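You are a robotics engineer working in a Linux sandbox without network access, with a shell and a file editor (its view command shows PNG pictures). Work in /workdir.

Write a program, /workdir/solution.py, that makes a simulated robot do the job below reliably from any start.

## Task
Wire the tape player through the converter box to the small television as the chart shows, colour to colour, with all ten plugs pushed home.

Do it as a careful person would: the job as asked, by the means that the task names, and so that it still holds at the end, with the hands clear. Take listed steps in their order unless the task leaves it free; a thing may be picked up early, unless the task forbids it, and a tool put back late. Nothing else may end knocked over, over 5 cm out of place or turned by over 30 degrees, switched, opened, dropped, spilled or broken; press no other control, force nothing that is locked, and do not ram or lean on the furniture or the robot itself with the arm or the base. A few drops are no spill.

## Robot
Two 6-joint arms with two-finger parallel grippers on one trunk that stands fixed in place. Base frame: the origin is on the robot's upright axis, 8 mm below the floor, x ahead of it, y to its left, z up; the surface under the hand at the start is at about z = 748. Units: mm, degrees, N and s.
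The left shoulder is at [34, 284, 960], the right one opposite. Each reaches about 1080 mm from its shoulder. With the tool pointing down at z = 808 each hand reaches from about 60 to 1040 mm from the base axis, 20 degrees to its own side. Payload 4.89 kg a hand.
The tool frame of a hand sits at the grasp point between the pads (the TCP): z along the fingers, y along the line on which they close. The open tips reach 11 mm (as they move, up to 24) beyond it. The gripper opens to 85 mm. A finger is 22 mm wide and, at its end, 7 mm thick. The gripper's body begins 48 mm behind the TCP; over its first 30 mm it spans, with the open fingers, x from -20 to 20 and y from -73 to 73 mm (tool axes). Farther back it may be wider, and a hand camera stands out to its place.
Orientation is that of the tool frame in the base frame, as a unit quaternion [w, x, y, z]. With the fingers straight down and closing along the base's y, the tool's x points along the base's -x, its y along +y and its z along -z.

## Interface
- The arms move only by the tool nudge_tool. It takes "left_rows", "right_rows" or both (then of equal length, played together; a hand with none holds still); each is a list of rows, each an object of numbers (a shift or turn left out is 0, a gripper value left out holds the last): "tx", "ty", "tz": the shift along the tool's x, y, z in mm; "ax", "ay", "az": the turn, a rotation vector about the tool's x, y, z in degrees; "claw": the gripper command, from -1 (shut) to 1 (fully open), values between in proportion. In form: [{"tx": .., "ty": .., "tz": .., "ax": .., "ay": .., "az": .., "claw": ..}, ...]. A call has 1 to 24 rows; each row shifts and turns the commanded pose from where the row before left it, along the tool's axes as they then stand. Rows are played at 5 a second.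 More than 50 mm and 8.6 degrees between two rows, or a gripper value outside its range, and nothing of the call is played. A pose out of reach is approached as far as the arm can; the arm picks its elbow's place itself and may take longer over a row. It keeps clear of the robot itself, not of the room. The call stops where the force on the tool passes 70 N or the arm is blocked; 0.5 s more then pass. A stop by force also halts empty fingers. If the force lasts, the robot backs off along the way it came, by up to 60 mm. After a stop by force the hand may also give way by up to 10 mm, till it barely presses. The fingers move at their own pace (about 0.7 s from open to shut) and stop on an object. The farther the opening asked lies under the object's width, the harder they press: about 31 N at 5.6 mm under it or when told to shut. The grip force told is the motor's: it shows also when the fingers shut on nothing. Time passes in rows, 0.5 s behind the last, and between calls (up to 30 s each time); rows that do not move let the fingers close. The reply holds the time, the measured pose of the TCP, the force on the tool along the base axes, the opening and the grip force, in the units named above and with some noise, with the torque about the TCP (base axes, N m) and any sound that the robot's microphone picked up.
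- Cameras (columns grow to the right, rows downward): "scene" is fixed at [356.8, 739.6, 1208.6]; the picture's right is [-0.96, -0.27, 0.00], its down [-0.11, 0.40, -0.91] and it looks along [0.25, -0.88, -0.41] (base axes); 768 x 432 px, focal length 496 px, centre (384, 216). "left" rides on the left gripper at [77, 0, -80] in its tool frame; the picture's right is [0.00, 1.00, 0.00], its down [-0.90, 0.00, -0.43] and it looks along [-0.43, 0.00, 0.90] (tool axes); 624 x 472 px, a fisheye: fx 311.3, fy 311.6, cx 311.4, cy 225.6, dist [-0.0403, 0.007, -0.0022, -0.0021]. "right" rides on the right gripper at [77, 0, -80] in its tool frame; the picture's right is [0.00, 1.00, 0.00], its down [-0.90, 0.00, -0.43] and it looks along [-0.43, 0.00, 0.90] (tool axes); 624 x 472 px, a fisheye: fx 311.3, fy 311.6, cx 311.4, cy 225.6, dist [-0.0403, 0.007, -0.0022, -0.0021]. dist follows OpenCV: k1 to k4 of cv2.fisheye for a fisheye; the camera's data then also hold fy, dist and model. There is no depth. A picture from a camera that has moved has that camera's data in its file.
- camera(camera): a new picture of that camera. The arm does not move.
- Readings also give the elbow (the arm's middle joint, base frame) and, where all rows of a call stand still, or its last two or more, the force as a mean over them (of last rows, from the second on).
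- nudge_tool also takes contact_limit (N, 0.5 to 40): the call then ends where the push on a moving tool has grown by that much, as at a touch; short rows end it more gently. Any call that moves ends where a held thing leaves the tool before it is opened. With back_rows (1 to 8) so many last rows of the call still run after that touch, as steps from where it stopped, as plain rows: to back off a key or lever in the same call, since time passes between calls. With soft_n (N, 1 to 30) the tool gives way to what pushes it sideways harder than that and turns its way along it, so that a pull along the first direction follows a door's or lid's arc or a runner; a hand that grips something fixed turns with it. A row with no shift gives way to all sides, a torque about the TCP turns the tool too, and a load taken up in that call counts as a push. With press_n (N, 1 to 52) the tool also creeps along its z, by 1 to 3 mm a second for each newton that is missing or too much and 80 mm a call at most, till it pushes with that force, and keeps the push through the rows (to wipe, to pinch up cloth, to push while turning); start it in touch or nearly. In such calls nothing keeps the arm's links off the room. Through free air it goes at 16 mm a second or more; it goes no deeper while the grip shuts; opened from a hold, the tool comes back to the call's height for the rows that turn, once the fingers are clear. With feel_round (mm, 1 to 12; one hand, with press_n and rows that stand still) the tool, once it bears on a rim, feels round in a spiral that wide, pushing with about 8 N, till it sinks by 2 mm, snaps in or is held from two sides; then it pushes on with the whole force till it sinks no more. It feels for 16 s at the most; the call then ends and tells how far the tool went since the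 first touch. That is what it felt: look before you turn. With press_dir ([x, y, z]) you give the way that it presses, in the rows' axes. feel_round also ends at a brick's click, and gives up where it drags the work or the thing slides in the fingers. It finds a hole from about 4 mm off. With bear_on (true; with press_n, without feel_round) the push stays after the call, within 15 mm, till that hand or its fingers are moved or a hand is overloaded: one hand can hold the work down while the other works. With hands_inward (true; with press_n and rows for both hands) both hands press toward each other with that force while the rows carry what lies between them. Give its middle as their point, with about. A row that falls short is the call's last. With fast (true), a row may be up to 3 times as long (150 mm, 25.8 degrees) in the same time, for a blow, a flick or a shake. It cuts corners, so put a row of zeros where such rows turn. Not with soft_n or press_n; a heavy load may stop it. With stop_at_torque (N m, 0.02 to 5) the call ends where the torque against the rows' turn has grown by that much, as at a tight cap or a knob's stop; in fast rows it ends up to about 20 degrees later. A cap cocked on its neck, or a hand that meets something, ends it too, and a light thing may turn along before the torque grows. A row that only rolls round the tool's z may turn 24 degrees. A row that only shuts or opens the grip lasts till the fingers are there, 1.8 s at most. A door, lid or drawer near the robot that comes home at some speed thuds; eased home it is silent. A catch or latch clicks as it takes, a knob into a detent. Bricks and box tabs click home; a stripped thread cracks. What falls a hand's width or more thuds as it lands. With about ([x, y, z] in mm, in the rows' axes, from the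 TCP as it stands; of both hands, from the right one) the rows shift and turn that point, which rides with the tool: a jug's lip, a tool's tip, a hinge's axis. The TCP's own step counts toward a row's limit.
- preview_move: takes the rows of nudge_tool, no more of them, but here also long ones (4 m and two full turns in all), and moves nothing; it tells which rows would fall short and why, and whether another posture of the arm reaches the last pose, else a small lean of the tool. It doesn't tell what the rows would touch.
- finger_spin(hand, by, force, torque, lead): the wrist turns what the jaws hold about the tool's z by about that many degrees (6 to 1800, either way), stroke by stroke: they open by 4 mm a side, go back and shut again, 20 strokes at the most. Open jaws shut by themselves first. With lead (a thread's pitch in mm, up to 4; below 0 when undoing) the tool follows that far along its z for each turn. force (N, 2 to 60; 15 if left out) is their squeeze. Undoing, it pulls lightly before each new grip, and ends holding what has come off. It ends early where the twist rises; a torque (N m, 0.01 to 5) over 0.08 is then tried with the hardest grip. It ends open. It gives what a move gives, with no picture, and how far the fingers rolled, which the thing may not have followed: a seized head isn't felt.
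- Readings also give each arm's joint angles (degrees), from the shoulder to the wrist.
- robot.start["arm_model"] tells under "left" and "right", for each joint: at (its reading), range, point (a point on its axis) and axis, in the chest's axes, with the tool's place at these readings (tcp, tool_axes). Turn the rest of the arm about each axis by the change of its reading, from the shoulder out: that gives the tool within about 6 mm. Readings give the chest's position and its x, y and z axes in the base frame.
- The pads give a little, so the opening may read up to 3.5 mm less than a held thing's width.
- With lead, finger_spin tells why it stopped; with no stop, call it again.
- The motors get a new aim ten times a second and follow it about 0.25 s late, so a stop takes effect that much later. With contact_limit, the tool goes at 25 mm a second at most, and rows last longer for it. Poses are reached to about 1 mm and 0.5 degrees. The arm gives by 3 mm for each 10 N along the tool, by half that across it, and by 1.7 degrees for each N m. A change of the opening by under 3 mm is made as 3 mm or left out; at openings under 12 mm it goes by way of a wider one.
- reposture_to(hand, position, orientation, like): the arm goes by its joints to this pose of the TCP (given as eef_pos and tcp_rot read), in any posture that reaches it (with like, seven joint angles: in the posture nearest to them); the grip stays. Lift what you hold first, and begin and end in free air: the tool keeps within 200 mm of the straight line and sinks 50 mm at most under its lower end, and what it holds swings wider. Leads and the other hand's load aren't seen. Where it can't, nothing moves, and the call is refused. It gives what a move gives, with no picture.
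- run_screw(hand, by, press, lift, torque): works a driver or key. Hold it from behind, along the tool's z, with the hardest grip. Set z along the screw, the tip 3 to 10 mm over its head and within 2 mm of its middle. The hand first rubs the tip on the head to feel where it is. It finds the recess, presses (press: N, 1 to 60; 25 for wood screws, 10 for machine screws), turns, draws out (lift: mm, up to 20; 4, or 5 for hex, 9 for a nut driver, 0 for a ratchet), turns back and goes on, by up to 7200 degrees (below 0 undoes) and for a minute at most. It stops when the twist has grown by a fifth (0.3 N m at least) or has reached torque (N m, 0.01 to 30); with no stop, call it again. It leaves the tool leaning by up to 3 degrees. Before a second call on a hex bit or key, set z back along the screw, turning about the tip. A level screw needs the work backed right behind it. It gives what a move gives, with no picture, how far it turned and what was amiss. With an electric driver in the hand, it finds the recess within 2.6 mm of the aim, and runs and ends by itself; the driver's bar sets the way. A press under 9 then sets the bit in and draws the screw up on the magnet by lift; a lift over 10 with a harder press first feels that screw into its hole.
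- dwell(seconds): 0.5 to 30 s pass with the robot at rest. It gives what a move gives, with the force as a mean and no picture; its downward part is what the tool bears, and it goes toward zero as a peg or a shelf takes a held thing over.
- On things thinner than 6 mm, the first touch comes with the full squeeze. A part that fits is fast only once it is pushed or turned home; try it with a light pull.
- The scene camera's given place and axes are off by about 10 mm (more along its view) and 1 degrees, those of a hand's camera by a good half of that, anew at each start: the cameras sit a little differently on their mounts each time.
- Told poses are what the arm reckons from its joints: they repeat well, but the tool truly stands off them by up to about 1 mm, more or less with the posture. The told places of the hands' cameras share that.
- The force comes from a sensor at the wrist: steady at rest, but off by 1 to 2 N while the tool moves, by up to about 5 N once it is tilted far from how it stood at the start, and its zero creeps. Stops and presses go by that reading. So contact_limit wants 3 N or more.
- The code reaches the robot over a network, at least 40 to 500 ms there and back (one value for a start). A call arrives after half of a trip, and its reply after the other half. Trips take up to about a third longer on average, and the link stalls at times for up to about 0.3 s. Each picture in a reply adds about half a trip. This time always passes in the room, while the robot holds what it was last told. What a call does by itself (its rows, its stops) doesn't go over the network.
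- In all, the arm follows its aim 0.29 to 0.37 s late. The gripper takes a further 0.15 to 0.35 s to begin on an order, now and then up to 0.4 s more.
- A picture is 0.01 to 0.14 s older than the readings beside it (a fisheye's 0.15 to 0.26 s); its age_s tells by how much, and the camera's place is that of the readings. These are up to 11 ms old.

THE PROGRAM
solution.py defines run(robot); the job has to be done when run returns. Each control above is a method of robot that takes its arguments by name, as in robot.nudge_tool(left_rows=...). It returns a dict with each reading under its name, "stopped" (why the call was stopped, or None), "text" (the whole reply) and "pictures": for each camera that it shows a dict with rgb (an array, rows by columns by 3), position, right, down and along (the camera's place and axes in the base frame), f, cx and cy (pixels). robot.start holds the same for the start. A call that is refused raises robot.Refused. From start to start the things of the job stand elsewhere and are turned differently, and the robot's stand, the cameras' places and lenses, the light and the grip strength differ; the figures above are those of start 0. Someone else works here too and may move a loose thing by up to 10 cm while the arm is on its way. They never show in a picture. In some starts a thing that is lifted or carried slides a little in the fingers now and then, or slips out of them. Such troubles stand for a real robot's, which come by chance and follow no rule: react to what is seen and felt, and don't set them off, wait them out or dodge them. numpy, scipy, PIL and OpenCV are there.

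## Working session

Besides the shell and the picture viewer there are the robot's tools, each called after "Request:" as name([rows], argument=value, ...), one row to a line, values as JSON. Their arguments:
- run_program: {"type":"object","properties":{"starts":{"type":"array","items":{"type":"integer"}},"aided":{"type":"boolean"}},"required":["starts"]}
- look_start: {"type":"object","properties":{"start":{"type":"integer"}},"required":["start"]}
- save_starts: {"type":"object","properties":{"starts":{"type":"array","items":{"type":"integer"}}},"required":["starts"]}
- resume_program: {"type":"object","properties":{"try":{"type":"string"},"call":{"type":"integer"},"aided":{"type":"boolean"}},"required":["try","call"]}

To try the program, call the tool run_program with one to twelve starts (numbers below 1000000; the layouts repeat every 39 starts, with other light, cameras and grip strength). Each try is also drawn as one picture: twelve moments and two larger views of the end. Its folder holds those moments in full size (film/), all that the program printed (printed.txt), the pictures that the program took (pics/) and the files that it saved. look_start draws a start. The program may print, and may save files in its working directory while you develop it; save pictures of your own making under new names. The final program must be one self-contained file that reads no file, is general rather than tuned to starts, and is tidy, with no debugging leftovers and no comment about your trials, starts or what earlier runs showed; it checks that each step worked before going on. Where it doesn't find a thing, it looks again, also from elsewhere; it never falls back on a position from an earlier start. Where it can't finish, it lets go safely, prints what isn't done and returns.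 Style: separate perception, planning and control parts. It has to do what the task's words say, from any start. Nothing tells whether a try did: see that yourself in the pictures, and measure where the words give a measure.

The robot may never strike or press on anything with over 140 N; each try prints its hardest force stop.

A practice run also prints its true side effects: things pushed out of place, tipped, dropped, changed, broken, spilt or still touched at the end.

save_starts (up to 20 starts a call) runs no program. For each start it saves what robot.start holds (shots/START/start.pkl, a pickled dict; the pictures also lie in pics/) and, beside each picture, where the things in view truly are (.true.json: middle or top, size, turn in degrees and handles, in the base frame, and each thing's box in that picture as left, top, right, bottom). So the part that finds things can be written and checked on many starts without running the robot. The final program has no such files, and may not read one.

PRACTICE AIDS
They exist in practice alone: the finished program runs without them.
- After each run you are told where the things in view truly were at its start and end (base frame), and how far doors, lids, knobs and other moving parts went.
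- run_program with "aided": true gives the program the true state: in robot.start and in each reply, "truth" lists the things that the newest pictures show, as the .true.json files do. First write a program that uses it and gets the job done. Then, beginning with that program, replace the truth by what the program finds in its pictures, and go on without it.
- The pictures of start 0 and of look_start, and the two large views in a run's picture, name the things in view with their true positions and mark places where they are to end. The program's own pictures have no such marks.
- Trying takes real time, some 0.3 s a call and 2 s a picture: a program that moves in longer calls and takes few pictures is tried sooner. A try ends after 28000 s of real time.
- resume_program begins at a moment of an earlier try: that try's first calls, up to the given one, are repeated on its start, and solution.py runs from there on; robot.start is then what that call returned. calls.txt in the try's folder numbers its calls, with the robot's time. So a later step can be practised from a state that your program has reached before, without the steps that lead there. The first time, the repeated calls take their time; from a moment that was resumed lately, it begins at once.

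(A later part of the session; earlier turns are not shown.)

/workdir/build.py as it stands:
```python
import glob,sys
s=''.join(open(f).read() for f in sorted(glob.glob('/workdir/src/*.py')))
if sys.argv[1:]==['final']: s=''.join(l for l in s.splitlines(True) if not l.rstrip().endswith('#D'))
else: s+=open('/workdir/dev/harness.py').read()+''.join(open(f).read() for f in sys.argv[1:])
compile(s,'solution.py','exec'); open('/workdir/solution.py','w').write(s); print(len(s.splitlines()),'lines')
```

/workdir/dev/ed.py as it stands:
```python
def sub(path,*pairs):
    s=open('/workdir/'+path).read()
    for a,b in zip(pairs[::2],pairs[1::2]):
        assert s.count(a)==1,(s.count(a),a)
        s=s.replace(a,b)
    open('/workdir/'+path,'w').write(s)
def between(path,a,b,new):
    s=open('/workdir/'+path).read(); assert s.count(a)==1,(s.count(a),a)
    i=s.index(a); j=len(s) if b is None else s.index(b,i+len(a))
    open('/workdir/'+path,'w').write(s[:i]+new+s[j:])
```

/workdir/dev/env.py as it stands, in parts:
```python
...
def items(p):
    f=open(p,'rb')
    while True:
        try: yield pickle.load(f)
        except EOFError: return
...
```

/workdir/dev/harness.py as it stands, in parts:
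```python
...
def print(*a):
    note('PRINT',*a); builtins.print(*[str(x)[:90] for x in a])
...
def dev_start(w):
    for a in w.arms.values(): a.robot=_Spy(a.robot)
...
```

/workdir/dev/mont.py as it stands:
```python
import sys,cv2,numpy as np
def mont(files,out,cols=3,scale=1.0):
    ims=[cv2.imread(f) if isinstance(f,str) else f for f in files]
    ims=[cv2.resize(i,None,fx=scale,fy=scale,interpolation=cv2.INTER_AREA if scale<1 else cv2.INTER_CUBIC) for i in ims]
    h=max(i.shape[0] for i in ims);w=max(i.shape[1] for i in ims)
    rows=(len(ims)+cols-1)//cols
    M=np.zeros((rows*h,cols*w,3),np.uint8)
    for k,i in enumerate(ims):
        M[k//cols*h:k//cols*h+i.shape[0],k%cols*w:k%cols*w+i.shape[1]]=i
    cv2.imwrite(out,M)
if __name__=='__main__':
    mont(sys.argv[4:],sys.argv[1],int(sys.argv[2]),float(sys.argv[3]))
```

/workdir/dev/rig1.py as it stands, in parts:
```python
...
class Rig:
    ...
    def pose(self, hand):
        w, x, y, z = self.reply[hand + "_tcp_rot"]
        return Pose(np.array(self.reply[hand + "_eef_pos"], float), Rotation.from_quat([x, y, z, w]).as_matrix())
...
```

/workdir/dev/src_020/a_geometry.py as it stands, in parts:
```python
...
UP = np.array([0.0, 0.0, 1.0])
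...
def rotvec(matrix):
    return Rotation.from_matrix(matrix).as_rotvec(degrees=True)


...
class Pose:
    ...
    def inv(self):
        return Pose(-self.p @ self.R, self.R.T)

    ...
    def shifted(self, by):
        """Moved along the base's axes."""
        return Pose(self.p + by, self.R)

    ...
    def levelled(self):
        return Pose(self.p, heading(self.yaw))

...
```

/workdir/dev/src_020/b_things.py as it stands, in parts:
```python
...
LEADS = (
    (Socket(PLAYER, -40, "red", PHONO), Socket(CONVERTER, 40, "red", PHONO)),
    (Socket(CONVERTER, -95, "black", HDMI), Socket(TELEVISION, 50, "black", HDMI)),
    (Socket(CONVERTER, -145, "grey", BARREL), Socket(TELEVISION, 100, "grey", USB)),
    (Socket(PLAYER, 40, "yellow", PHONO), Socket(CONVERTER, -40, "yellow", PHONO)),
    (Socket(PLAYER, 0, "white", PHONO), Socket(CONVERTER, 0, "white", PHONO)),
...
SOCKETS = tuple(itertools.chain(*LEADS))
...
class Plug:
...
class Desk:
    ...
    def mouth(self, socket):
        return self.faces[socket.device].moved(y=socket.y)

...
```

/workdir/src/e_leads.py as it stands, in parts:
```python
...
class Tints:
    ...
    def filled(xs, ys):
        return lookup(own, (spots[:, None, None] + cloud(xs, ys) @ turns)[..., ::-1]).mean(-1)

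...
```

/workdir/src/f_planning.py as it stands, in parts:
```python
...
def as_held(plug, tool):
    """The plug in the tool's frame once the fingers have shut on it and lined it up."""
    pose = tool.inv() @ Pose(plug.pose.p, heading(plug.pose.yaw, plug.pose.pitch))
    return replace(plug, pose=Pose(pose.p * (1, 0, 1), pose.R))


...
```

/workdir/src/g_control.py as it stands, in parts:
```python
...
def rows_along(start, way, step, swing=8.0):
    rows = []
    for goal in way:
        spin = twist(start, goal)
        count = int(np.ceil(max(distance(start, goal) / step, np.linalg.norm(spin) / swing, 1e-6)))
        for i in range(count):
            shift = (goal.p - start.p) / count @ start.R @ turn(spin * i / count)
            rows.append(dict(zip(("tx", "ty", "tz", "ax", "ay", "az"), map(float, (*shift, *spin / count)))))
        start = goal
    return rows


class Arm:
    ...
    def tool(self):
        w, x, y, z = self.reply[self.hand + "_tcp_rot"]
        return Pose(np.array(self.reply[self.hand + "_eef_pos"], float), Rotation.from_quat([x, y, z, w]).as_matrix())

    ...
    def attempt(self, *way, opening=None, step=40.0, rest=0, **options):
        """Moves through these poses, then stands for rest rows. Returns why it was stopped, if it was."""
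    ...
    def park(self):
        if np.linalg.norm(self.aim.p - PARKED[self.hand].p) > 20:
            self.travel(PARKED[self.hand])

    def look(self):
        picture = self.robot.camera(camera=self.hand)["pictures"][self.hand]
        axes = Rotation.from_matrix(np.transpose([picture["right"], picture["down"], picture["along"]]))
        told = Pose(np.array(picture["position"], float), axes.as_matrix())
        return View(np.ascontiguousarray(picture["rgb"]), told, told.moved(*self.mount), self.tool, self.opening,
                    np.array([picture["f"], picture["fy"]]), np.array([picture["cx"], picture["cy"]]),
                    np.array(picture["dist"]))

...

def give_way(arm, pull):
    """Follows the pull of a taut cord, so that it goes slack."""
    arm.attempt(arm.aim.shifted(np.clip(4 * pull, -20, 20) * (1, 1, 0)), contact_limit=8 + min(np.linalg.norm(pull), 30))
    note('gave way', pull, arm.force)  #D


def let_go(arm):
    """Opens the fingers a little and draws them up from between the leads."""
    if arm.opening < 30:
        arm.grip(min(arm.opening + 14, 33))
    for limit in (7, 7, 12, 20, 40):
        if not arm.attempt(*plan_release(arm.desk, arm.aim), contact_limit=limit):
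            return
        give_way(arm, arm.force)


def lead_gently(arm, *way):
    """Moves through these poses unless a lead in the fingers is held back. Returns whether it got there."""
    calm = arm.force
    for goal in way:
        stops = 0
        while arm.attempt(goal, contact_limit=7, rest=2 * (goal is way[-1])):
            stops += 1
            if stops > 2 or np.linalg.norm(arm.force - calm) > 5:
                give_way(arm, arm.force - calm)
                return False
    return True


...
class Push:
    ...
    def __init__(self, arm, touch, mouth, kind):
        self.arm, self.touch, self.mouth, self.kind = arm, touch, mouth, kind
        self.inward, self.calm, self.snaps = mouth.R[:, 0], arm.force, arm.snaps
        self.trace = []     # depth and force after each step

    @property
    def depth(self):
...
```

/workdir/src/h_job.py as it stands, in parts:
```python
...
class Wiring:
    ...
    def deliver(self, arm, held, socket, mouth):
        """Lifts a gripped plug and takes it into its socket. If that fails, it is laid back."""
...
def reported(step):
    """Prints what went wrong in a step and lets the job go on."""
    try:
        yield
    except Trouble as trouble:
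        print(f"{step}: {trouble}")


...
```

```bash
cd /workdir; cat > dev/mkstate.py <<'EOF'
# mkstate.py RUN view -> dev/x_state.py defining restore(robot) -> Wiring
exec(open('/workdir/dev/env.py').read())
run,n='/workdir/runs/'+sys.argv[1],int(sys.argv[2]); last={}
for i,d in enumerate(items(run+'/views.pkl')):
    if i<=n: last[d['hand']]=d; filled=d['filled']
L=lambda p:f"Pose(np.array({p[0].tolist()}),np.array({p[1].tolist()}))"
s="\ndef restore(robot):\n    w=Wiring(robot); dev_start(w)\n"
s+=f"    w.filled.update(SOCKETS[i] for i in {filled}); w.home.update(w.filled)\n"
for h,d in last.items():
    m=Pose(*d['told']).inv()@Pose(*d['pose'])
    s+=f"    a=w.arms['{h}']; a.mount=np.array({np.r_[m.p,rotvec(m.R)].tolist()}); a.desk.white=np.array({d['white'].tolist()})\n"
    for k,p in d['faces'].items(): s+=f"    a.desk.faces[{k.upper()}]={L(p)}\n"
p=[d for d in items(run+'/data.pkl') if d['tag']=='pick' and d['n']<=n+1][-1]['plug']
s+=f"    return w,Plug('{p[1]}',{p[2].upper()},{L(p[3:5])},1)\n"
open('/workdir/dev/x_state.py','w').write(s)
EOF
python dev/mkstate.py 020_start140 124
cat > dev/x_hook2.py <<'EOF'
def note(*a): builtins.print(*[str(x)[:70] for x in a]) if 'cmd' not in str(a[0]) else 0
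def run(robot):
    w,plug=restore(robot); arm=w.arms['right']; s=LEADS[4][1]
    if robot.start['time_s']<950:
        held=as_held(plug,arm.tool)
        note(lead_gently(arm,arm.aim.shifted(45*(UP/5-plug.pose.levelled().R[:,0]))))
        with reported('x'):
            try: w.deliver(arm,held,s,arm.desk.mouth(s))
            finally: let_go(arm)
    else: let_go(arm)
    arm.attempt(rest=3); note('after',arm.tool.p,arm.force); arm.look()
    arm.park()
EOF
python build.py dev/x_state.py dev/x_hook2.py
```

```text
1859 lines
```

Request:
resume_program(try="020_start140", call=499, aided=true)

```text
start 140: the program ran to its end; ended at 974 s after 5 calls; force stops 0; side effects: none; picture: runs/022_start140/film.png
truly, at the start (base frame, mm): white audio lead middle [569.0, 154.0, 734.0]; white audio plug middle [698.0, 188.0, 740.0], turned -99.0 degrees; white audio plug middle [681.0, 81.0, 740.0], turned -99.0 degrees; yellow video lead middle [655.0, -5.0, 737.0]; yellow video plug middle [787.0, 20.0, 740.0], turned -104.0 degrees; yellow video plug middle [761.0, -87.0, 740.0], turned -104.0 degrees; red audio lead middle [697.0, -15.0, 740.0]; red audio plug middle [815.0, -43.0, 740.0], turned -117.0 degrees; red audio plug middle [765.0, -141.0, 740.0], turned -117.0 degrees; black picture lead middle [559.0, -147.0, 735.0]; black picture plug middle [675.0, -84.0, 740.0], turned -86.0 degrees; black picture plug middle [682.0, -194.0, 740.0], turned -86.0 degrees; grey power lead middle [672.0, -481.0, 737.0]; grey power plug middle [766.0, -388.0, 740.0], turned -70.0 degrees; grey power plug middle [803.0, -492.0, 740.0], turned -70.0 degrees; small television middle [929.0, -413.0, 833.0], turned -94.0 degrees
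truly, at the end (base frame, mm): white audio lead middle [570.0, 155.0, 734.0]; white audio plug middle [698.0, 189.0, 740.0], turned -100.0 degrees; white audio plug middle [683.0, 82.0, 740.0], turned -100.0 degrees; yellow video lead middle [762.0, 53.0, 754.0]; yellow video plug middle [884.0, 173.0, 776.0], turned -93.0 degrees; yellow video plug middle [847.0, -87.0, 776.0], turned -94.0 degrees; red audio lead middle [749.0, 75.0, 760.0]; red audio plug middle [879.0, 93.0, 776.0], turned -93.0 degrees; red audio plug middle [852.0, -7.0, 776.0], turned -95.0 degrees; black picture lead middle [735.0, -249.0, 754.0]; black picture plug middle [841.0, -142.0, 776.0], turned -92.0 degrees; black picture plug middle [848.0, -357.0, 776.0], turned -95.0 degrees; grey power lead middle [728.0, -247.0, 756.0]; grey power plug middle [838.0, -192.0, 776.0], turned -94.0 degrees; grey power plug middle [851.0, -307.0, 777.0], turned -94.0 degrees
after [695.3  85.1 853. ] [-0.01 -0.02 -0.62]
```

Request:
resume_program(try="020_start140", call=492, aided=true)

```text
start 140: the program ran to its end; ended at 990 s after 16 calls; force stops 0; side effects: none; picture: runs/023_start140/film.png
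truly, at the start (base frame, mm): white audio lead middle [569.0, 154.0, 734.0]; white audio plug middle [698.0, 188.0, 740.0], turned -99.0 degrees; white audio plug middle [681.0, 81.0, 740.0], turned -99.0 degrees; yellow video lead middle [655.0, -5.0, 737.0]; yellow video plug middle [787.0, 20.0, 740.0], turned -104.0 degrees; yellow video plug middle [761.0, -87.0, 740.0], turned -104.0 degrees; red audio lead middle [697.0, -15.0, 740.0]; red audio plug middle [815.0, -43.0, 740.0], turned -117.0 degrees; red audio plug middle [765.0, -141.0, 740.0], turned -117.0 degrees; black picture lead middle [559.0, -147.0, 735.0]; black picture plug middle [675.0, -84.0, 740.0], turned -86.0 degrees; black picture plug middle [682.0, -194.0, 740.0], turned -86.0 degrees; grey power lead middle [672.0, -481.0, 737.0]; grey power plug middle [766.0, -388.0, 740.0], turned -70.0 degrees; grey power plug middle [803.0, -492.0, 740.0], turned -70.0 degrees; small television middle [929.0, -413.0, 833.0], turned -94.0 degrees
truly, at the end (base frame, mm): white audio lead middle [579.0, 127.0, 735.0]; white audio plug middle [700.0, 189.0, 740.0], turned -77.0 degrees; white audio plug middle [701.0, 88.0, 740.0], turned -88.0 degrees; yellow video lead middle [765.0, 44.0, 757.0]; yellow video plug middle [884.0, 173.0, 776.0], turned -93.0 degrees; yellow video plug middle [847.0, -87.0, 776.0], turned -94.0 degrees; red audio lead middle [748.0, 66.0, 762.0]; red audio plug middle [879.0, 93.0, 776.0], turned -93.0 degrees; red audio plug middle [852.0, -7.0, 776.0], turned -94.0 degrees; black picture lead middle [735.0, -249.0, 754.0]; black picture plug middle [841.0, -142.0, 776.0], turned -92.0 degrees; black picture plug middle [848.0, -357.0, 776.0], turned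 -95.0 degrees; grey power lead middle [728.0, -247.0, 756.0]; grey power plug middle [838.0, -192.0, 776.0], turned -94.0 degrees; grey power plug middle [851.0, -307.0, 777.0], turned -94.0 degrees
  STOP stopped in row 1 (right hand): the force on the tool changed by as muc [ 2.7 -1.7  0.6]
  SHORT right [-33.76   5.88   7.7 ] ['stopped in row 1 (right hand)']
gave way [ 3.49  1.01 -5.26] [-1.5 -0.3  2.1]
False
held 0.95 nose [0.8 0.  1.3] TRUE [ 4.2 -0.5 -0.5] pitch 1 nose [ 4.1 -1.3  0.2]
seat margin 4.662753013032781
across [  3. 121.   1.   5.]
PRINT x: another cord hangs on the plug
x: another cord hangs on the plug
after [717.3  88.1 852.5] [ 0.26  0.04 -0.6 ]
```

```bash
cd /workdir; cat > /tmp/e4.py <<'EOF'
exec(open('/workdir/dev/ed.py').read())
between('src/g_control.py','def give_way(','def let_go(',
'''def give_way(arm):
    """Follows the pull of a taut cord, so that it goes slack."""
    pull = arm.force * (1, 1, 0)
    arm.attempt(arm.aim.shifted(np.clip(4 * pull, -20, 20)), contact_limit=8 + min(float(np.linalg.norm(pull)), 30))
    note('gave way', pull, arm.force)  #D


''')
sub('src/g_control.py',
'give_way(arm, arm.force)\n','give_way(arm)\n',
'''    calm = arm.force
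    for goal in way:
''','''    for goal in way:
''',
'''            if stops > 2 or np.linalg.norm(arm.force - calm) > 5:
                give_way(arm, arm.force - calm)
''',
'''            if stops > 2 or np.linalg.norm(arm.force) > 4:
                give_way(arm)
''',
'''        self.trace = []     # depth and force after each step
''',
'''        self.trace = []     # depth and force after each step
        note('calm', self.calm)  #D
''')
EOF
python /tmp/e4.py; python build.py; sed -n '/^def give_way/,/^class Push/p' src/g_control.py; grep -h "held back" runs/0{14,15,16,20}_*/log.txt | wc -l
```

```text
1835 lines
def give_way(arm):
    """Follows the pull of a taut cord, so that it goes slack."""
    pull = arm.force * (1, 1, 0)
    arm.attempt(arm.aim.shifted(np.clip(4 * pull, -20, 20)), contact_limit=8 + min(float(np.linalg.norm(pull)), 30))
    note('gave way', pull, arm.force)  #D


def let_go(arm):
    """Opens the fingers a little and draws them up from between the leads."""
    if arm.opening < 30:
        arm.grip(min(arm.opening + 14, 33))
    for limit in (7, 7, 12, 20, 40):
        if not arm.attempt(*plan_release(arm.desk, arm.aim), contact_limit=limit):
            return
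        give_way(arm)


def lead_gently(arm, *way):
    """Moves through these poses unless a lead in the fingers is held back. Returns whether it got there."""
    for goal in way:
        stops = 0
        while arm.attempt(goal, contact_limit=7, rest=2 * (goal is way[-1])):
            stops += 1
            if stops > 2 or np.linalg.norm(arm.force) > 4:
                give_way(arm)
                return False
    return True


def carry(arm, held, *way):
    if not lead_gently(arm, *way):
        raise Trouble("the lead is held back")
    if not arm.holds(held.kind.width):
        raise Trouble("the plug has slipped out of the fingers")


class Push:
5
```

Request:
run_program(starts=[159,173,176,179,190,167,163,157,165,170,183,187], aided=true)

```text
start 159: the program ran to its end; ended at 1198 s after 746 calls; force stops 0; side effects: none; picture: runs/024_start159/film.png
truly, at the start (base frame, mm): white audio lead middle [591.0, 109.0, 747.0]; white audio plug middle [705.0, 174.0, 752.0], turned -81.0 degrees; white audio plug middle [722.0, 66.0, 752.0], turned -90.0 degrees; yellow video lead middle [674.0, 34.0, 750.0]; yellow video plug middle [803.0, 106.0, 752.0], turned -80.0 degrees; yellow video plug middle [785.0, -3.0, 753.0], turned -76.0 degrees; red audio lead middle [671.0, -82.0, 750.0]; red audio plug middle [784.0, -39.0, 752.0], turned -100.0 degrees; red audio plug middle [800.0, -147.0, 752.0], turned -98.0 degrees; black picture lead middle [672.0, -92.0, 751.0]; black picture plug middle [811.0, -131.0, 752.0], turned -121.0 degrees; black picture plug middle [727.0, -187.0, 752.0], turned -112.0 degrees; grey power lead middle [561.0, -296.0, 748.0]; grey power plug middle [677.0, -234.0, 752.0], turned -86.0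 degrees; grey power plug middle [684.0, -344.0, 752.0], turned -86.0 degrees; small television middle [909.0, -417.0, 845.0], turned -94.0 degrees
truly, at the end (base frame, mm): white audio lead middle [765.0, 33.0, 767.0]; white audio plug middle [898.0, 112.0, 788.0], turned -90.0 degrees; white audio plug middle [861.0, -67.0, 788.0], turned -95.0 degrees; yellow video lead middle [776.0, 30.0, 764.0]; yellow video plug middle [899.0, 152.0, 788.0], turned -90.0 degrees; yellow video plug middle [858.0, -107.0, 788.0], turned -95.0 degrees; red audio lead middle [781.0, 5.0, 762.0]; red audio plug middle [898.0, 72.0, 788.0], turned -90.0 degrees; red audio plug middle [865.0, -28.0, 788.0], turned -95.0 degrees; black picture lead middle [730.0, -244.0, 768.0]; black picture plug middle [850.0, -162.0, 788.0], turned -95.0 degrees; black picture plug middle [828.0, -362.0, 788.0], turned -94.0 degrees; grey power lead middle [722.0, -248.0, 767.0]; grey power plug middle [846.0, -212.0, 788.0], turned -95.0 degrees; grey power plug middle [831.0, -312.0, 788.0], turned -94.0 degrees
yellow lead: the fingers shut to 0 mm instead of 4 mm
yellow lead: the fingers shut to 4 mm instead of 12 mm
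yellow lead: the plug has slipped out of the fingers
All ten plugs are home.

start 173: the program ran to its end; ended at 920 s after 656 calls; force stops 0; side effects: none; picture: runs/024_start173/film.png
truly, at the start (base frame, mm): white audio lead middle [584.0, 251.0, 733.0]; white audio plug middle [698.0, 321.0, 736.0], turned -83.0 degrees; white audio plug middle [712.0, 212.0, 736.0], turned -83.0 degrees; yellow video lead middle [541.0, 44.0, 733.0]; yellow video plug middle [616.0, 156.0, 736.0], turned -58.0 degrees; yellow video plug middle [674.0, 62.0, 736.0], turned -58.0 degrees; red audio lead middle [572.0, -171.0, 733.0]; red audio plug middle [668.0, -78.0, 736.0], turned -70.0 degrees; red audio plug middle [705.0, -181.0, 736.0], turned -70.0 degrees; black picture lead middle [517.0, -219.0, 734.0]; black picture plug middle [626.0, -144.0, 736.0], turned -80.0 degrees; black picture plug middle [644.0, -253.0, 736.0], turned -81.0 degrees; grey power lead middle [493.0, -260.0, 733.0]; grey power plug middle [606.0, -191.0, 737.0], turned -83.0 degrees; grey power plug middle [619.0, -300.0, 736.0], turned -83.0 degrees; small television middle [845.0, -339.0, 829.0], turned -84.0 degrees
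truly, at the end (base frame, mm): white audio lead middle [642.0, 86.0, 751.0]; white audio plug middle [764.0, 180.0, 773.0], turned -88.0 degrees; white audio plug middle [750.0, -7.0, 772.0], turned -89.0 degrees; yellow video lead middle [658.0, 81.0, 746.0]; yellow video plug middle [762.0, 220.0, 772.0], turned -88.0 degrees; yellow video plug middle [751.0, -47.0, 772.0], turned -89.0 degrees; red audio lead middle [648.0, 61.0, 747.0]; red audio plug middle [765.0, 140.0, 772.0], turned -88.0 degrees; red audio plug middle [749.0, 33.0, 772.0], turned -89.0 degrees; black picture lead middle [641.0, -205.0, 750.0]; black picture plug middle [749.0, -102.0, 773.0], turned -88.0 degrees; black picture plug middle [755.0, -298.0, 772.0], turned -85.0 degrees; grey power lead middle [633.0, -210.0, 751.0]; grey power plug middle [751.0, -152.0, 772.0], turned -89.0 degrees; grey power plug middle [750.0, -248.0, 772.0], turned -84.0 degrees
All ten plugs are home.

start 176: the program ran to its end; ended at 932 s after 654 calls; force stops 0; side effects: none; picture: runs/024_start176/film.png
truly, at the start (base frame, mm): white audio lead middle [568.0, 197.0, 749.0]; white audio plug middle [691.0, 246.0, 752.0], turned -92.0 degrees; white audio plug middle [688.0, 136.0, 753.0], turned -94.0 degrees; yellow video lead middle [666.0, 164.0, 749.0]; yellow video plug middle [791.0, 214.0, 752.0], turned -93.0 degrees; yellow video plug middle [786.0, 104.0, 752.0], turned -93.0 degrees; red audio lead middle [674.0, -32.0, 749.0]; red audio plug middle [781.0, 49.0, 752.0], turned -77.0 degrees; red audio plug middle [805.0, -59.0, 752.0], turned -77.0 degrees; black picture lead middle [672.0, -92.0, 750.0]; black picture plug middle [777.0, -13.0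, 752.0], turned -77.0 degrees; black picture plug middle [800.0, -120.0, 752.0], turned -79.0 degrees; grey power lead middle [630.0, -277.0, 749.0]; grey power plug middle [762.0, -266.0, 752.0], turned -110.0 degrees; grey power plug middle [724.0, -369.0, 752.0], turned -110.0 degrees; tape player middle [976.0, 320.0, 791.0], turned -82.0 degrees
truly, at the end (base frame, mm): white audio lead middle [738.0, 105.0, 767.0]; white audio plug middle [863.0, 201.0, 789.0], turned -81.0 degrees; white audio plug middle [844.0, 17.0, 788.0], turned -87.0 degrees; yellow video lead middle [748.0, 108.0, 765.0]; yellow video plug middle [857.0, 241.0, 788.0], turned -81.0 degrees; yellow video plug middle [846.0, -23.0, 788.0], turned -87.0 degrees; red audio lead middle [746.0, 77.0, 787.0]; red audio plug middle [869.0, 162.0, 788.0], turned -81.0 degrees; red audio plug middle [842.0, 57.0, 788.0], turned -87.0 degrees; black picture lead middle [757.0, -168.0, 770.0]; black picture plug middle [846.0, -78.0, 788.0], turned -87.0 degrees; black picture plug middle [879.0, -286.0, 788.0], turned -94.0 degrees; grey power lead middle [748.0, -191.0, 769.0]; grey power plug middle [849.0, -128.0, 788.0], turned -87.0 degrees; grey power plug middle [881.0, -237.0, 789.0], turned -91.0 degrees
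All ten plugs are home.

start 179: the program ran to its end; ended at 1234 s after 757 calls; force stops 0; side effects: none; picture: runs/024_start179/film.png
truly, at the start (base frame, mm): white audio lead middle [569.0, 154.0, 745.0]; white audio plug middle [698.0, 188.0, 751.0], turned -99.0 degrees; white audio plug middle [681.0, 81.0, 751.0], turned -99.0 degrees; yellow video lead middle [655.0, -5.0, 748.0]; yellow video plug middle [787.0, 20.0, 751.0], turned -104.0 degrees; yellow video plug middle [761.0, -87.0, 751.0], turned -104.0 degrees; red audio lead middle [697.0, -15.0, 752.0]; red audio plug middle [815.0, -43.0, 751.0], turned -117.0 degrees; red audio plug middle [765.0, -141.0, 751.0], turned -117.0 degrees; black picture lead middle [559.0, -147.0, 746.0]; black picture plug middle [675.0, -84.0, 751.0], turned -86.0 degrees; black picture plug middle [682.0, -194.0, 751.0], turned -86.0 degrees; grey power lead middle [672.0, -481.0, 748.0]; grey power plug middle [766.0, -388.0, 751.0], turned -70.0 degrees; grey power plug middle [803.0, -492.0, 751.0], turned -70.0 degrees; small television middle [929.0, -413.0, 844.0], turned -94.0 degrees
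truly, at the end (base frame, mm): white audio lead middle [749.0, 53.0, 771.0]; white audio plug middle [881.0, 134.0, 788.0], turned -93.0 degrees; white audio plug middle [849.0, -47.0, 787.0], turned -94.0 degrees; yellow video lead middle [764.0, 45.0, 766.0]; yellow video plug middle [884.0, 173.0, 787.0], turned -93.0 degrees; yellow video plug middle [847.0, -87.0, 787.0], turned -94.0 degrees; red audio lead middle [748.0, 66.0, 771.0]; red audio plug middle [879.0, 94.0, 787.0], turned -93.0 degrees; red audio plug middle [852.0, -7.0, 787.0], turned -94.0 degrees; black picture lead middle [735.0, -248.0, 765.0]; black picture plug middle [841.0, -142.0, 787.0], turned -93.0 degrees; black picture plug middle [848.0, -357.0, 787.0], turned -95.0 degrees; grey power lead middle [728.0, -247.0, 766.0]; grey power plug middle [838.0, -192.0, 787.0], turned -94.0 degrees; grey power plug middle [851.0, -307.0, 788.0], turned -94.0 degrees
white lead: another cord hangs on the plug
white lead: the lead is held back
All ten plugs are home.

start 190: the program ran to its end; ended at 1158 s after 803 calls; force stops 0; side effects: none; picture: runs/024_start190/film.png
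truly, at the start (base frame, mm): white audio lead middle [596.0, 393.0, 734.0]; white audio plug middle [730.0, 389.0, 738.0], turned -116.0 degrees; white audio plug middle [682.0, 290.0, 738.0], turned -116.0 degrees; yellow video lead middle [649.0, 209.0, 734.0]; yellow video plug middle [781.0, 235.0, 738.0], turned -103.0 degrees; yellow video plug middle [756.0, 128.0, 738.0], turned -103.0 degrees; red audio lead middle [576.0, 20.0, 734.0]; red audio plug middle [696.0, 79.0, 738.0], turned -88.0 degrees; red audio plug middle [700.0, -31.0, 738.0], turned -88.0 degrees; black picture lead middle [583.0, -120.0, 735.0]; black picture plug middle [712.0, -108.0, 738.0], turned -106.0 degrees; black picture plug middle [680.0, -213.0, 738.0], turned -110.0 degrees; grey power lead middle [484.0, -163.0, 732.0]; grey power plug middle [610.0, -125.0, 738.0], turned -100.0 degrees; grey power plug middle [596.0, -234.0, 738.0], turned -97.0 degrees; small television middle [834.0, -330.0, 831.0], turned -98.0 degrees
truly, at the end (base frame, mm): white audio lead middle [684.0, 130.0, 753.0]; white audio plug middle [810.0, 209.0, 774.0], turned -96.0 degrees; white audio plug middle [790.0, 30.0, 773.0], turned -96.0 degrees; yellow video lead middle [696.0, 131.0, 752.0]; yellow video plug middle [814.0, 249.0, 773.0], turned -96.0 degrees; yellow video plug middle [786.0, -9.0, 774.0], turned -96.0 degrees; red audio lead middle [682.0, 129.0, 750.0]; red audio plug middle [806.0, 169.0, 773.0], turned -96.0 degrees; red audio plug middle [794.0, 70.0, 773.0], turned -96.0 degrees; black picture lead middle [660.0, -149.0, 752.0]; black picture plug middle [777.0, -64.0, 774.0], turned -96.0 degrees; black picture plug middle [763.0, -266.0, 773.0], turned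 -101.0 degrees; grey power lead middle [662.0, -135.0, 751.0]; grey power plug middle [772.0, -114.0, 774.0], turned -96.0 degrees; grey power plug middle [771.0, -218.0, 773.0], turned -100.0 degrees
grey lead: the grey plug in the converter has to be put in again
grey lead: the plug has slipped out of the fingers
All ten plugs are home.

start 167: the program ran to its end; ended at 1199 s after 681 calls; force stops 0; side effects: none; picture: runs/024_start167/film.png
truly, at the start (base frame, mm): white audio lead middle [611.0, 281.0, 735.0]; white audio plug middle [730.0, 349.0, 737.0], turned -84.0 degrees; white audio plug middle [734.0, 240.0, 737.0], turned -83.0 degrees; yellow video lead middle [609.0, 194.0, 734.0]; yellow video plug middle [743.0, 195.0, 737.0], turned -113.0 degrees; yellow video plug middle [699.0, 94.0, 737.0], turned -114.0 degrees; red audio lead middle [628.0, 48.0, 734.0]; red audio plug middle [760.0, 25.0, 737.0], turned -124.0 degrees; red audio plug middle [699.0, -66.0, 737.0], turned -124.0 degrees; black picture lead middle [605.0, -167.0, 734.0]; black picture plug middle [731.0, -129.0, 737.0], turned -98.0 degrees; black picture plug middle [716.0, -238.0, 737.0], turned -98.0 degrees; grey power lead middle [632.0, -280.0, 734.0]; grey power plug middle [773.0, -288.0, 737.0], turned -128.0 degrees; grey power plug middle [705.0, -375.0, 737.0], turned -128.0 degrees; small television middle [889.0, -350.0, 830.0], turned -94.0 degrees
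truly, at the end (base frame, mm): white audio lead middle [727.0, 105.0, 753.0]; white audio plug middle [857.0, 188.0, 773.0], turned -87.0 degrees; white audio plug middle [829.0, 9.0, 773.0], turned -94.0 degrees; yellow video lead middle [736.0, 105.0, 751.0]; yellow video plug middle [856.0, 228.0, 773.0], turned -87.0 degrees; yellow video plug middle [826.0, -30.0, 773.0], turned -94.0 degrees; red audio lead middle [726.0, 99.0, 750.0]; red audio plug middle [859.0, 148.0, 773.0], turned -88.0 degrees; red audio plug middle [831.0, 49.0, 773.0], turned -93.0 degrees; black picture lead middle [703.0, -186.0, 752.0]; black picture plug middle [820.0, -86.0, 773.0], turned -92.0 degrees; black picture plug middle [807.0, -294.0, 772.0], turned -95.0 degrees; grey power lead middle [697.0, -197.0, 751.0]; grey power plug middle [817.0, -135.0, 772.0], turned -94.0 degrees; grey power plug middle [810.0, -245.0, 773.0], turned -94.0 degrees
All ten plugs are home.

start 163: the program ran to its end; ended at 1445 s after 772 calls; force stops 0; side effects: none; picture: runs/024_start163/film.png
truly, at the start (base frame, mm): white audio lead middle [477.0, 361.0, 737.0]; white audio plug middle [593.0, 427.0, 741.0], turned -84.0 degrees; white audio plug middle [603.0, 319.0, 741.0], turned -84.0 degrees; yellow video lead middle [562.0, 232.0, 738.0]; yellow video plug middle [690.0, 271.0, 741.0], turned -98.0 degrees; yellow video plug middle [676.0, 162.0, 741.0], turned -98.0 degrees; red audio lead middle [594.0, -41.0, 743.0]; red audio plug middle [697.0, 40.0, 741.0], turned -75.0 degrees; red audio plug middle [725.0, -66.0, 741.0], turned -76.0 degrees; black picture lead middle [500.0, 6.0, 738.0]; black picture plug middle [629.0, 31.0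, 741.0], turned -104.0 degrees; black picture plug middle [603.0, -76.0, 741.0], turned -104.0 degrees; grey power lead middle [568.0, -186.0, 738.0]; grey power plug middle [673.0, -106.0, 741.0], turned -78.0 degrees; grey power plug middle [697.0, -214.0, 741.0], turned -78.0 degrees; small television middle [848.0, -251.0, 834.0], turned -99.0 degrees
truly, at the end (base frame, mm): white audio lead middle [646.0, 178.0, 756.0]; white audio plug middle [765.0, 275.0, 777.0], turned -83.0 degrees; white audio plug middle [759.0, 91.0, 777.0], turned -89.0 degrees; yellow video lead middle [657.0, 180.0, 756.0]; yellow video plug middle [761.0, 315.0, 777.0], turned -83.0 degrees; yellow video plug middle [760.0, 51.0, 777.0], turned -89.0 degrees; red audio lead middle [648.0, 179.0, 760.0]; red audio plug middle [770.0, 236.0, 777.0], turned -84.0 degrees; red audio plug middle [758.0, 131.0, 777.0], turned -88.0 degrees; black picture lead middle [653.0, -94.0, 755.0]; black picture plug middle [759.0, -4.0, 777.0], turned -88.0 degrees; black picture plug middle [773.0, -188.0, 777.0], turned -101.0 degrees; grey power lead middle [654.0, -92.0, 755.0]; grey power plug middle [761.0, -54.0, 777.0], turned -89.0 degrees; grey power plug middle [782.0, -139.0, 777.0], turned -99.0 degrees
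All ten plugs are home.

start 157: the program ran to its end; ended at 891 s after 650 calls; force stops 0; side effects: none; picture: runs/024_start157/film.png
truly, at the start (base frame, mm): white audio lead middle [544.0, 272.0, 745.0]; white audio plug middle [665.0, 328.0, 748.0], turned -89.0 degrees; white audio plug middle [667.0, 218.0, 748.0], turned -89.0 degrees; yellow video lead middle [548.0, 102.0, 745.0]; yellow video plug middle [653.0, 184.0, 748.0], turned -76.0 degrees; yellow video plug middle [679.0, 77.0, 748.0], turned -76.0 degrees; red audio lead middle [535.0, -64.0, 745.0]; red audio plug middle [635.0, 24.0, 748.0], turned -73.0 degrees; red audio plug middle [667.0, -81.0, 748.0], turned -73.0 degrees; black picture lead middle [550.0, -220.0, 745.0]; black picture plug middle [663.0, -152.0, 748.0], turned -84.0 degrees; black picture plug middle [675.0, -262.0, 748.0], turned -84.0 degrees; grey power lead middle [573.0, -444.0, 745.0]; grey power plug middle [660.0, -344.0, 748.0], turned -66.0 degrees; grey power plug middle [705.0, -445.0, 748.0], turned -66.0 degrees; small television middle [846.0, -354.0, 841.0], turned -89.0 degrees
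truly, at the end (base frame, mm): white audio lead middle [613.0, 70.0, 763.0]; white audio plug middle [725.0, 170.0, 784.0], turned -87.0 degrees; white audio plug middle [730.0, -19.0, 784.0], turned -88.0 degrees; yellow video lead middle [626.0, 72.0, 762.0]; yellow video plug middle [724.0, 210.0, 784.0], turned -87.0 degrees; yellow video plug middle [732.0, -59.0, 784.0], turned -88.0 degrees; red audio lead middle [609.0, 69.0, 760.0]; red audio plug middle [727.0, 130.0, 784.0], turned -88.0 degrees; red audio plug middle [729.0, 21.0, 784.0], turned -88.0 degrees; black picture lead middle [635.0, -220.0, 762.0]; black picture plug middle [731.0, -114.0, 784.0], turned -87.0 degrees; black picture plug middle [760.0, -306.0, 784.0], turned -90.0 degrees; grey power lead middle [630.0, -219.0, 764.0]; grey power plug middle [734.0, -164.0, 784.0], turned -88.0 degrees; grey power plug middle [759.0, -257.0, 785.0], turned -89.0 degrees
All ten plugs are home.

start 165: the program ran to its end; ended at 1163 s after 747 calls; force stops 0; side effects: none; picture: runs/024_start165/film.png
truly, at the start (base frame, mm): white audio lead middle [587.0, 204.0, 749.0]; white audio plug middle [691.0, 289.0, 753.0], turned -75.0 degrees; white audio plug middle [719.0, 183.0, 753.0], turned -75.0 degrees; yellow video lead middle [460.0, 20.0, 744.0]; yellow video plug middle [593.0, 15.0, 753.0], turned -116.0 degrees; yellow video plug middle [548.0, -74.0, 753.0], turned -109.0 degrees; red audio lead middle [552.0, -228.0, 750.0]; red audio plug middle [661.0, -150.0, 753.0], turned -78.0 degrees; red audio plug middle [683.0, -257.0, 753.0], turned -78.0 degrees; black picture lead middle [537.0, -149.0, 749.0]; black picture plug middle [653.0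, -87.0, 753.0], turned -86.0 degrees; black picture plug middle [660.0, -197.0, 753.0], turned -87.0 degrees; grey power lead middle [463.0, -270.0, 750.0]; grey power plug middle [593.0, -247.0, 753.0], turned -103.0 degrees; grey power plug middle [565.0, -352.0, 753.0], turned -105.0 degrees; small television middle [815.0, -429.0, 846.0], turned -94.0 degrees
truly, at the end (base frame, mm): white audio lead middle [655.0, 25.0, 768.0]; white audio plug middle [785.0, 102.0, 789.0], turned -91.0 degrees; white audio plug middle [758.0, -69.0, 789.0], turned -94.0 degrees; yellow video lead middle [665.0, 26.0, 767.0]; yellow video plug middle [786.0, 142.0, 789.0], turned -91.0 degrees; yellow video plug middle [755.0, -109.0, 789.0], turned -94.0 degrees; red audio lead middle [695.0, -48.0, 769.0]; red audio plug middle [784.0, 61.0, 789.0], turned -90.0 degrees; red audio plug middle [760.0, -30.0, 789.0], turned -93.0 degrees; black picture lead middle [646.0, -238.0, 762.0]; black picture plug middle [748.0, -164.0, 789.0], turned -94.0 degrees; black picture plug middle [734.0, -373.0, 789.0], turned -96.0 degrees; grey power lead middle [625.0, -261.0, 767.0]; grey power plug middle [745.0, -214.0, 789.0], turned -94.0 degrees; grey power plug middle [737.0, -324.0, 788.0], turned -94.0 degrees; small television middle [815.0, -429.0, 846.0], turned -94.0 degrees
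All ten plugs are home.

start 170: the program ran to its end; ended at 1160 s after 727 calls; force stops 0; side effects: none; picture: runs/024_start170/film.png
truly, at the start (base frame, mm): white audio lead middle [443.0, 203.0, 739.0]; white audio plug middle [575.0, 213.0, 750.0], turned -110.0 degrees; white audio plug middle [538.0, 110.0, 750.0], turned -110.0 degrees; yellow video lead middle [576.0, 102.0, 746.0]; yellow video plug middle [705.0, 140.0, 750.0], turned -98.0 degrees; yellow video plug middle [690.0, 31.0, 750.0], turned -98.0 degrees; red audio lead middle [566.0, -146.0, 747.0]; red audio plug middle [693.0, -103.0, 750.0], turned -98.0 degrees; red audio plug middle [678.0, -212.0, 750.0], turned -98.0 degrees; black picture lead middle [459.0, -172.0, 746.0]; black picture plug middle [541.0, -70.0, 749.0], turned -63.0 degrees; black picture plug middle [590.0, -168.0, 749.0], turned -63.0 degrees; grey power lead middle [509.0, -390.0, 746.0]; grey power plug middle [626.0, -330.0, 750.0], turned -88.0 degrees; grey power plug middle [630.0, -440.0, 749.0], turned -88.0 degrees; small television middle [784.0, -424.0, 842.0], turned -97.0 degrees
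truly, at the end (base frame, mm): white audio lead middle [628.0, 38.0, 764.0]; white audio plug middle [750.0, 131.0, 786.0], turned -93.0 degrees; white audio plug middle [735.0, -55.0, 785.0], turned -95.0 degrees; yellow video lead middle [640.0, 46.0, 763.0]; yellow video plug middle [753.0, 171.0, 785.0], turned -93.0 degrees; yellow video plug middle [731.0, -95.0, 785.0], turned -95.0 degrees; red audio lead middle [626.0, 36.0, 774.0]; red audio plug middle [748.0, 92.0, 785.0], turned -94.0 degrees; red audio plug middle [738.0, -15.0, 785.0], turned -94.0 degrees; black picture lead middle [607.0, -246.0, 763.0]; black picture plug middle [725.0, -150.0, 785.0], turned -94.0 degrees; black picture plug middle [706.0, -364.0, 785.0], turned -98.0 degrees; grey power lead middle [601.0, -244.0, 764.0]; grey power plug middle [722.0, -199.0, 785.0], turned -94.0 degrees; grey power plug middle [712.0, -315.0, 786.0], turned -96.0 degrees; small television middle [784.0, -424.0, 842.0], turned -97.0 degrees
white lead: the lead is held back
All ten plugs are home.

start 183: the program ran to its end; ended at 993 s after 654 calls; force stops 0; side effects: none; picture: runs/024_start183/film.png
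truly, at the start (base frame, mm): white audio lead middle [615.0, 324.0, 734.0]; white audio plug middle [738.0, 376.0, 738.0], turned -90.0 degrees; white audio plug middle [738.0, 266.0, 738.0], turned -92.0 degrees; yellow video lead middle [622.0, 200.0, 734.0]; yellow video plug middle [756.0, 221.0, 738.0], turned -105.0 degrees; yellow video plug middle [724.0, 116.0, 738.0], turned -106.0 degrees; red audio lead middle [564.0, -15.0, 735.0]; red audio plug middle [691.0, 26.0, 738.0], turned -97.0 degrees; red audio plug middle [679.0, -83.0, 738.0], turned -96.0 degrees; black picture lead middle [600.0, -100.0, 734.0]; black picture plug middle [709.0, -27.0, 738.0], turned -81.0 degrees; black picture plug middle [728.0, -135.0, 738.0], turned -80.0 degrees; grey power lead middle [489.0, -163.0, 733.0]; grey power plug middle [618.0, -192.0, 738.0], turned -125.0 degrees; grey power plug middle [550.0, -278.0, 738.0], turned -129.0 degrees; small television middle [826.0, -352.0, 831.0], turned -93.0 degrees
truly, at the end (base frame, mm): white audio lead middle [667.0, 100.0, 753.0]; white audio plug middle [786.0, 187.0, 774.0], turned -91.0 degrees; white audio plug middle [779.0, 8.0, 774.0], turned -92.0 degrees; yellow video lead middle [678.0, 102.0, 752.0]; yellow video plug middle [787.0, 227.0, 774.0], turned -91.0 degrees; yellow video plug middle [777.0, -32.0, 774.0], turned -92.0 degrees; red audio lead middle [664.0, 99.0, 750.0]; red audio plug middle [785.0, 147.0, 774.0], turned -92.0 degrees; red audio plug middle [780.0, 48.0, 774.0], turned -92.0 degrees; black picture lead middle [649.0, -181.0, 752.0]; black picture plug middle [773.0, -87.0, 774.0], turned -91.0 degrees; black picture plug middle [744.0, -297.0, 773.0], turned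 -95.0 degrees; grey power lead middle [644.0, -174.0, 752.0]; grey power plug middle [771.0, -137.0, 774.0], turned -92.0 degrees; grey power plug middle [747.0, -247.0, 774.0], turned -93.0 degrees; small television middle [826.0, -352.0, 831.0], turned -93.0 degrees
All ten plugs are home.

start 187: the program ran to its end; ended at 1196 s after 731 calls; force stops 0; side effects: none; picture: runs/024_start187/film.png
truly, at the start (base frame, mm): white audio lead middle [482.0, 306.0, 749.0]; white audio plug middle [554.0, 423.0, 753.0], turned -57.0 degrees; white audio plug middle [610.0, 329.0, 753.0], turned -56.0 degrees; yellow video lead middle [549.0, 323.0, 751.0]; yellow video plug middle [660.0, 402.0, 753.0], turned -82.0 degrees; yellow video plug middle [675.0, 293.0, 753.0], turned -74.0 degrees; red audio lead middle [569.0, 94.0, 750.0]; red audio plug middle [664.0, 189.0, 753.0], turned -69.0 degrees; red audio plug middle [703.0, 86.0, 753.0], turned -69.0 degrees; black picture lead middle [522.0, 36.0, 750.0]; black picture plug middle [628.0, 113.0, 753.0], turned -77.0 degrees; black picture plug middle [651.0, 6.0, 753.0], turned -80.0 degrees; grey power lead middle [555.0, -111.0, 750.0]; grey power plug middle [685.0, -89.0, 753.0], turned -105.0 degrees; grey power plug middle [656.0, -195.0, 753.0], turned -105.0 degrees; small television middle [878.0, -152.0, 846.0], turned -86.0 degrees
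truly, at the end (base frame, mm): white audio lead middle [642.0, 273.0, 768.0]; white audio plug middle [747.0, 379.0, 789.0], turned -82.0 degrees; white audio plug middle [766.0, 198.0, 789.0], turned -83.0 degrees; yellow video lead middle [653.0, 277.0, 766.0]; yellow video plug middle [741.0, 419.0, 789.0], turned -82.0 degrees; yellow video plug middle [771.0, 159.0, 789.0], turned -83.0 degrees; red audio lead middle [641.0, 270.0, 764.0]; red audio plug middle [752.0, 340.0, 789.0], turned -82.0 degrees; red audio plug middle [761.0, 238.0, 789.0], turned -83.0 degrees; black picture lead middle [686.0, 23.0, 775.0]; black picture plug middle [775.0, 104.0, 788.0], turned -84.0 degrees; black picture plug middle [789.0, -108.0, 788.0], turned -86.0 degrees; grey power lead middle [667.0, -8.0, 769.0]; grey power plug middle [781.0, 54.0, 789.0], turned -83.0 degrees; grey power plug middle [786.0, -58.0, 789.0], turned -86.0 degrees
white lead: the fingers don't hold the plug as they should
All ten plugs are home.
```

```bash
cd /workdir; grep -h "calm" runs/024_*/log.txt | sed 's/.*calm//; s/[][]//g' | python -c "
import sys,numpy as np
a=np.loadtxt(sys.stdin); print(len(a),abs(a).max(0),np.percentile(np.linalg.norm(a,axis=1),[50,90,99]))"
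grep "gave way" runs/024_*/log.txt | cut -c6-140; for s in 159 173 176 179 190 167 163 157 165 170 183 187; do echo $s $(grep -c HAUL runs/024_start$s/log.txt) hauls $(grep -c "push behind" runs/024_start$s/log.txt) behind $(grep "END real" runs/024_start$s/log.txt); done; W=150 dev/lg 024_start190 | sed -n '/===== grey/,/===== yellow/p' | grep -v "across\|seat margin\|calm\|SHORT" | head -70
```

```text
127 [2.3 4.4 2.6] [1.22065556 2.33027868 3.7964922 ]
024_start163/log.txt:[422s v59] gave way [ 0.6 -0.5  0. ] [0.4 0.7 0.1]
024_start170/log.txt:[797s v125] gave way [ 2.4  4.8 -0. ] [-0.9 -0.1  0.7]
024_start179/log.txt:[790s v123] gave way [ 4.2 -3.3  0. ] [-2.7  1.1  4.5]
024_start179/log.txt:[873s v134] gave way [ 4.3 -1.2  0. ] [-0.8 -0.7  0.1]
024_start187/log.txt:[912s v139] gave way [4.3 0.4 0. ] [-0.4 -0.4 -0.9]
159 1 hauls 0 behind [1198s v215] END real 1610
173 0 hauls 0 behind [920s v179] END real 1291
176 0 hauls 0 behind [932s v179] END real 1397
179 1 hauls 0 behind [1234s v210] END real 1620
190 1 hauls 0 behind [1158s v215] END real 1514
167 0 hauls 1 behind [1198s v182] END real 1417
163 1 hauls 2 behind [1445s v205] END real 1740
157 0 hauls 0 behind [891s v179] END real 1175
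165 1 hauls 2 behind [1163s v200] END real 1567
170 1 hauls 0 behind [1160s v201] END real 1531
183 0 hauls 0 behind [993s v177] END real 1296
187 1 hauls 0 behind [1196s v204] END real 1637
[378s v66] ===== grey plug in the converter right
[385s v68] mouth 1.0 [-0.77 -0.11 0.11] 0.0
[394s v72] close ['barrel [607 -124 738] y-7 p1 s0.97 err[-0.5 -0.6 -0.4] -0 1']
[394s v72] grasp open 28 snags 15 cost 28 tilt 9 entry [12. 0. 0.] cord 26 tries 1
[406s v73] landed [-0.32 -0.04 -1.33]
[408s v74] gripped 12.2 [-0.6 -0.2 -1.08]
[408s v74] lift back 0 0
[420s v76] held 0.98 nose [9.6 0.1 6.7] TRUE [5.7 -0.2 4.9] pitch 12 nose [5.1 -1. 10.2]
[458s v77] push 0 0 yielding 12.7 TRUE [-11.7 0. 5.2] pitch -3 nose [-11.7 1.3 3.8]
[469s v79] mouth 1.0 [-0.64 -0.11 0.07] 0.0
[474s v81] confirm grey plug in the converter empty True -0.17 [-0.5 0.6 -0.9] barrel [771 -114 773] y-6 p0 s0.00 FALSE
[474s v81] PRINT grey lead: the grey plug in the converter has to be put in again
[476s v82] overview ['barrel [760 -117 737] y-19 p-0 s0.95 err[0.3 0.8 -0.5] 0 -0', 'usb [600 -237 737] y-42 p-1 s0.93 err[0.8 0.1 -0.5] -1 -1']
[476s v82] ===== grey plug in the converter right
[482s v84] mouth 1.0 [-0.71 -0.08 0.19] 0.0
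[491s v88] close ['barrel [760 -117 738] y-19 p1 s0.89 err[0.2 0.5 -0.2] -0 1']
[491s v88] grasp open 28 snags 0 cost 40 tilt 33 entry None cord 29 tries 1
[501s v89] landed [0.35 0.26 -0.37]
[503s v90] gripped 11.2 [0.48 0.23 -0.33]
[503s v90] lift back 0 162
[515s v92] held 0.94 nose [-0.3 -0.2 0.4] TRUE [-0.4 0.3 -0.4] pitch -1 nose [-0.4 0.2 -0.8]
[527s v92] STOP stopped in row 1 (right hand): the held thing left the tool; the commanded pose is now the measured one [-0.1 0.9 -1.1]
[535s v93] push 0 0 missed 20.7 TRUE [-33.5 -7.8 -33.2] pitch -12 nose [-34.1 -7.8 -38.6]
[546s v93] PRINT grey lead: the plug has slipped out of the fingers
[548s v94] overview ['usb [601 -238 737] y-53 p-0 s0.94 err[-0.1 -0.3 -0.5] -0 -0', 'barrel [746 -118 737] y-2 p-0 s0.87 err[-0.4 0.4 -3.1] 4 12']
[548s v94] ===== grey plug in the converter right
[554s v96] mouth 1.0 [-0.5 -0.08 0.05] 0.0
[564s v100] close ['barrel [747 -119 740] y1 p-12 s0.94 err[-0. -0.6 -0.4] 7 0']
[564s v100] grasp open 28 snags 0 cost -2 tilt 2 entry None cord 29 tries 2
[564s v100] HAUL open 20.0 snags 0 cost -2 tilt 3 entry None [-35.17 0.97 -9.25] by [-58.83 18.97 0.] [0.37 -0. 6.97]
[575s v101] landed [0.41 0.01 -0.05]
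[577s v102] gripped 2.4 [0.51 -0.01 -0.06]
[593s v104] overview ['usb [601 -238 737] y-54 p-0 s0.94 err[0.3 -0.3 -0.5] 1 -0', 'barrel [687 -115 737] y-15 p-1 s0.94 err[0.3 -0.4 -3.] 3 12']
[593s v104] ===== grey plug in the converter right
[599s v106] mouth 1.0 [-0.79 -0.16 0.01] 0.0
[608s v110] close ['barrel [686 -115 740] y-13 p-13 s0.97 err[-0.6 -0.8 -0.4] 5 0']
[608s v110] grasp open 28 snags 0 cost -2 tilt 1 entry None cord 29 tries 1
[619s v111] landed [0.57 0.05 -0.67]
[621s v112] gripped 12.2 [0.57 0.05 -0.67]
[621s v112] lift back 0 405
[632s v114] held 0.98 nose [-0. -0. 0.1] TRUE [0.3 0.4 0.1] pitch 0 nose [0.2 -1.7 0.1]
[652s v115] push 0 0 home 9.8 TRUE [0. -0.7 0.3] pitch -0 nose [0. -0.7 0.2]
[662s v116] overview ['usb [601 -239 737] y-56 p0 s0.94 err[0.3 -0.1 -0.5] -1 0']
[662s v116] ===== grey plug in the television right
[667s v118] mouth 0.66 [5.88 1.97 -0.05] -1.6
[676s v122] close ['usb [602 -239 738] y-55 p1 s0.96 err[0.2 0.1 -0.5] -0 1']
[676s v122] grasp open 33 snags 0 cost -2 tilt 31 entry None cord 29 tries 1
[687s v123] landed [-0.32 -0.4 0.23]
[689s v124] gripped 16.7 [-0.32 -0.4 0.23]
[689s v124] lift back 0 0
[702s v126] held 0.99 nose [-0.1 -0.1 0.4] TRUE [0.3 -0.3 -0.] pitch 3 nose [0.3 -0.4 1.1]
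[716s v126] STOP stopped in row 9 (left hand): contact [2.4 -2.6 3.4]
[720s v126] braced [0.17 -0.62 -0.77] [-1.82 -1.08 -15.46] [-0.95 -0.98 34.83]
[736s v127] push 0 0 home 9.0 TRUE [0. -0.1 -0.5] pitch 2 nose [-0. 0.2 0.3]
[758s v128] overview ['phono [751 129 738] y-13 p-0 s0.93 err[-0.9 -0.2 0.5] 0 -0', 'phono [774 237 738] y-12 p-1 s0.90 err[-3.2 0.5 0.5] 1 -1']
[758s v128] ===== yellow plug in the converter left
```

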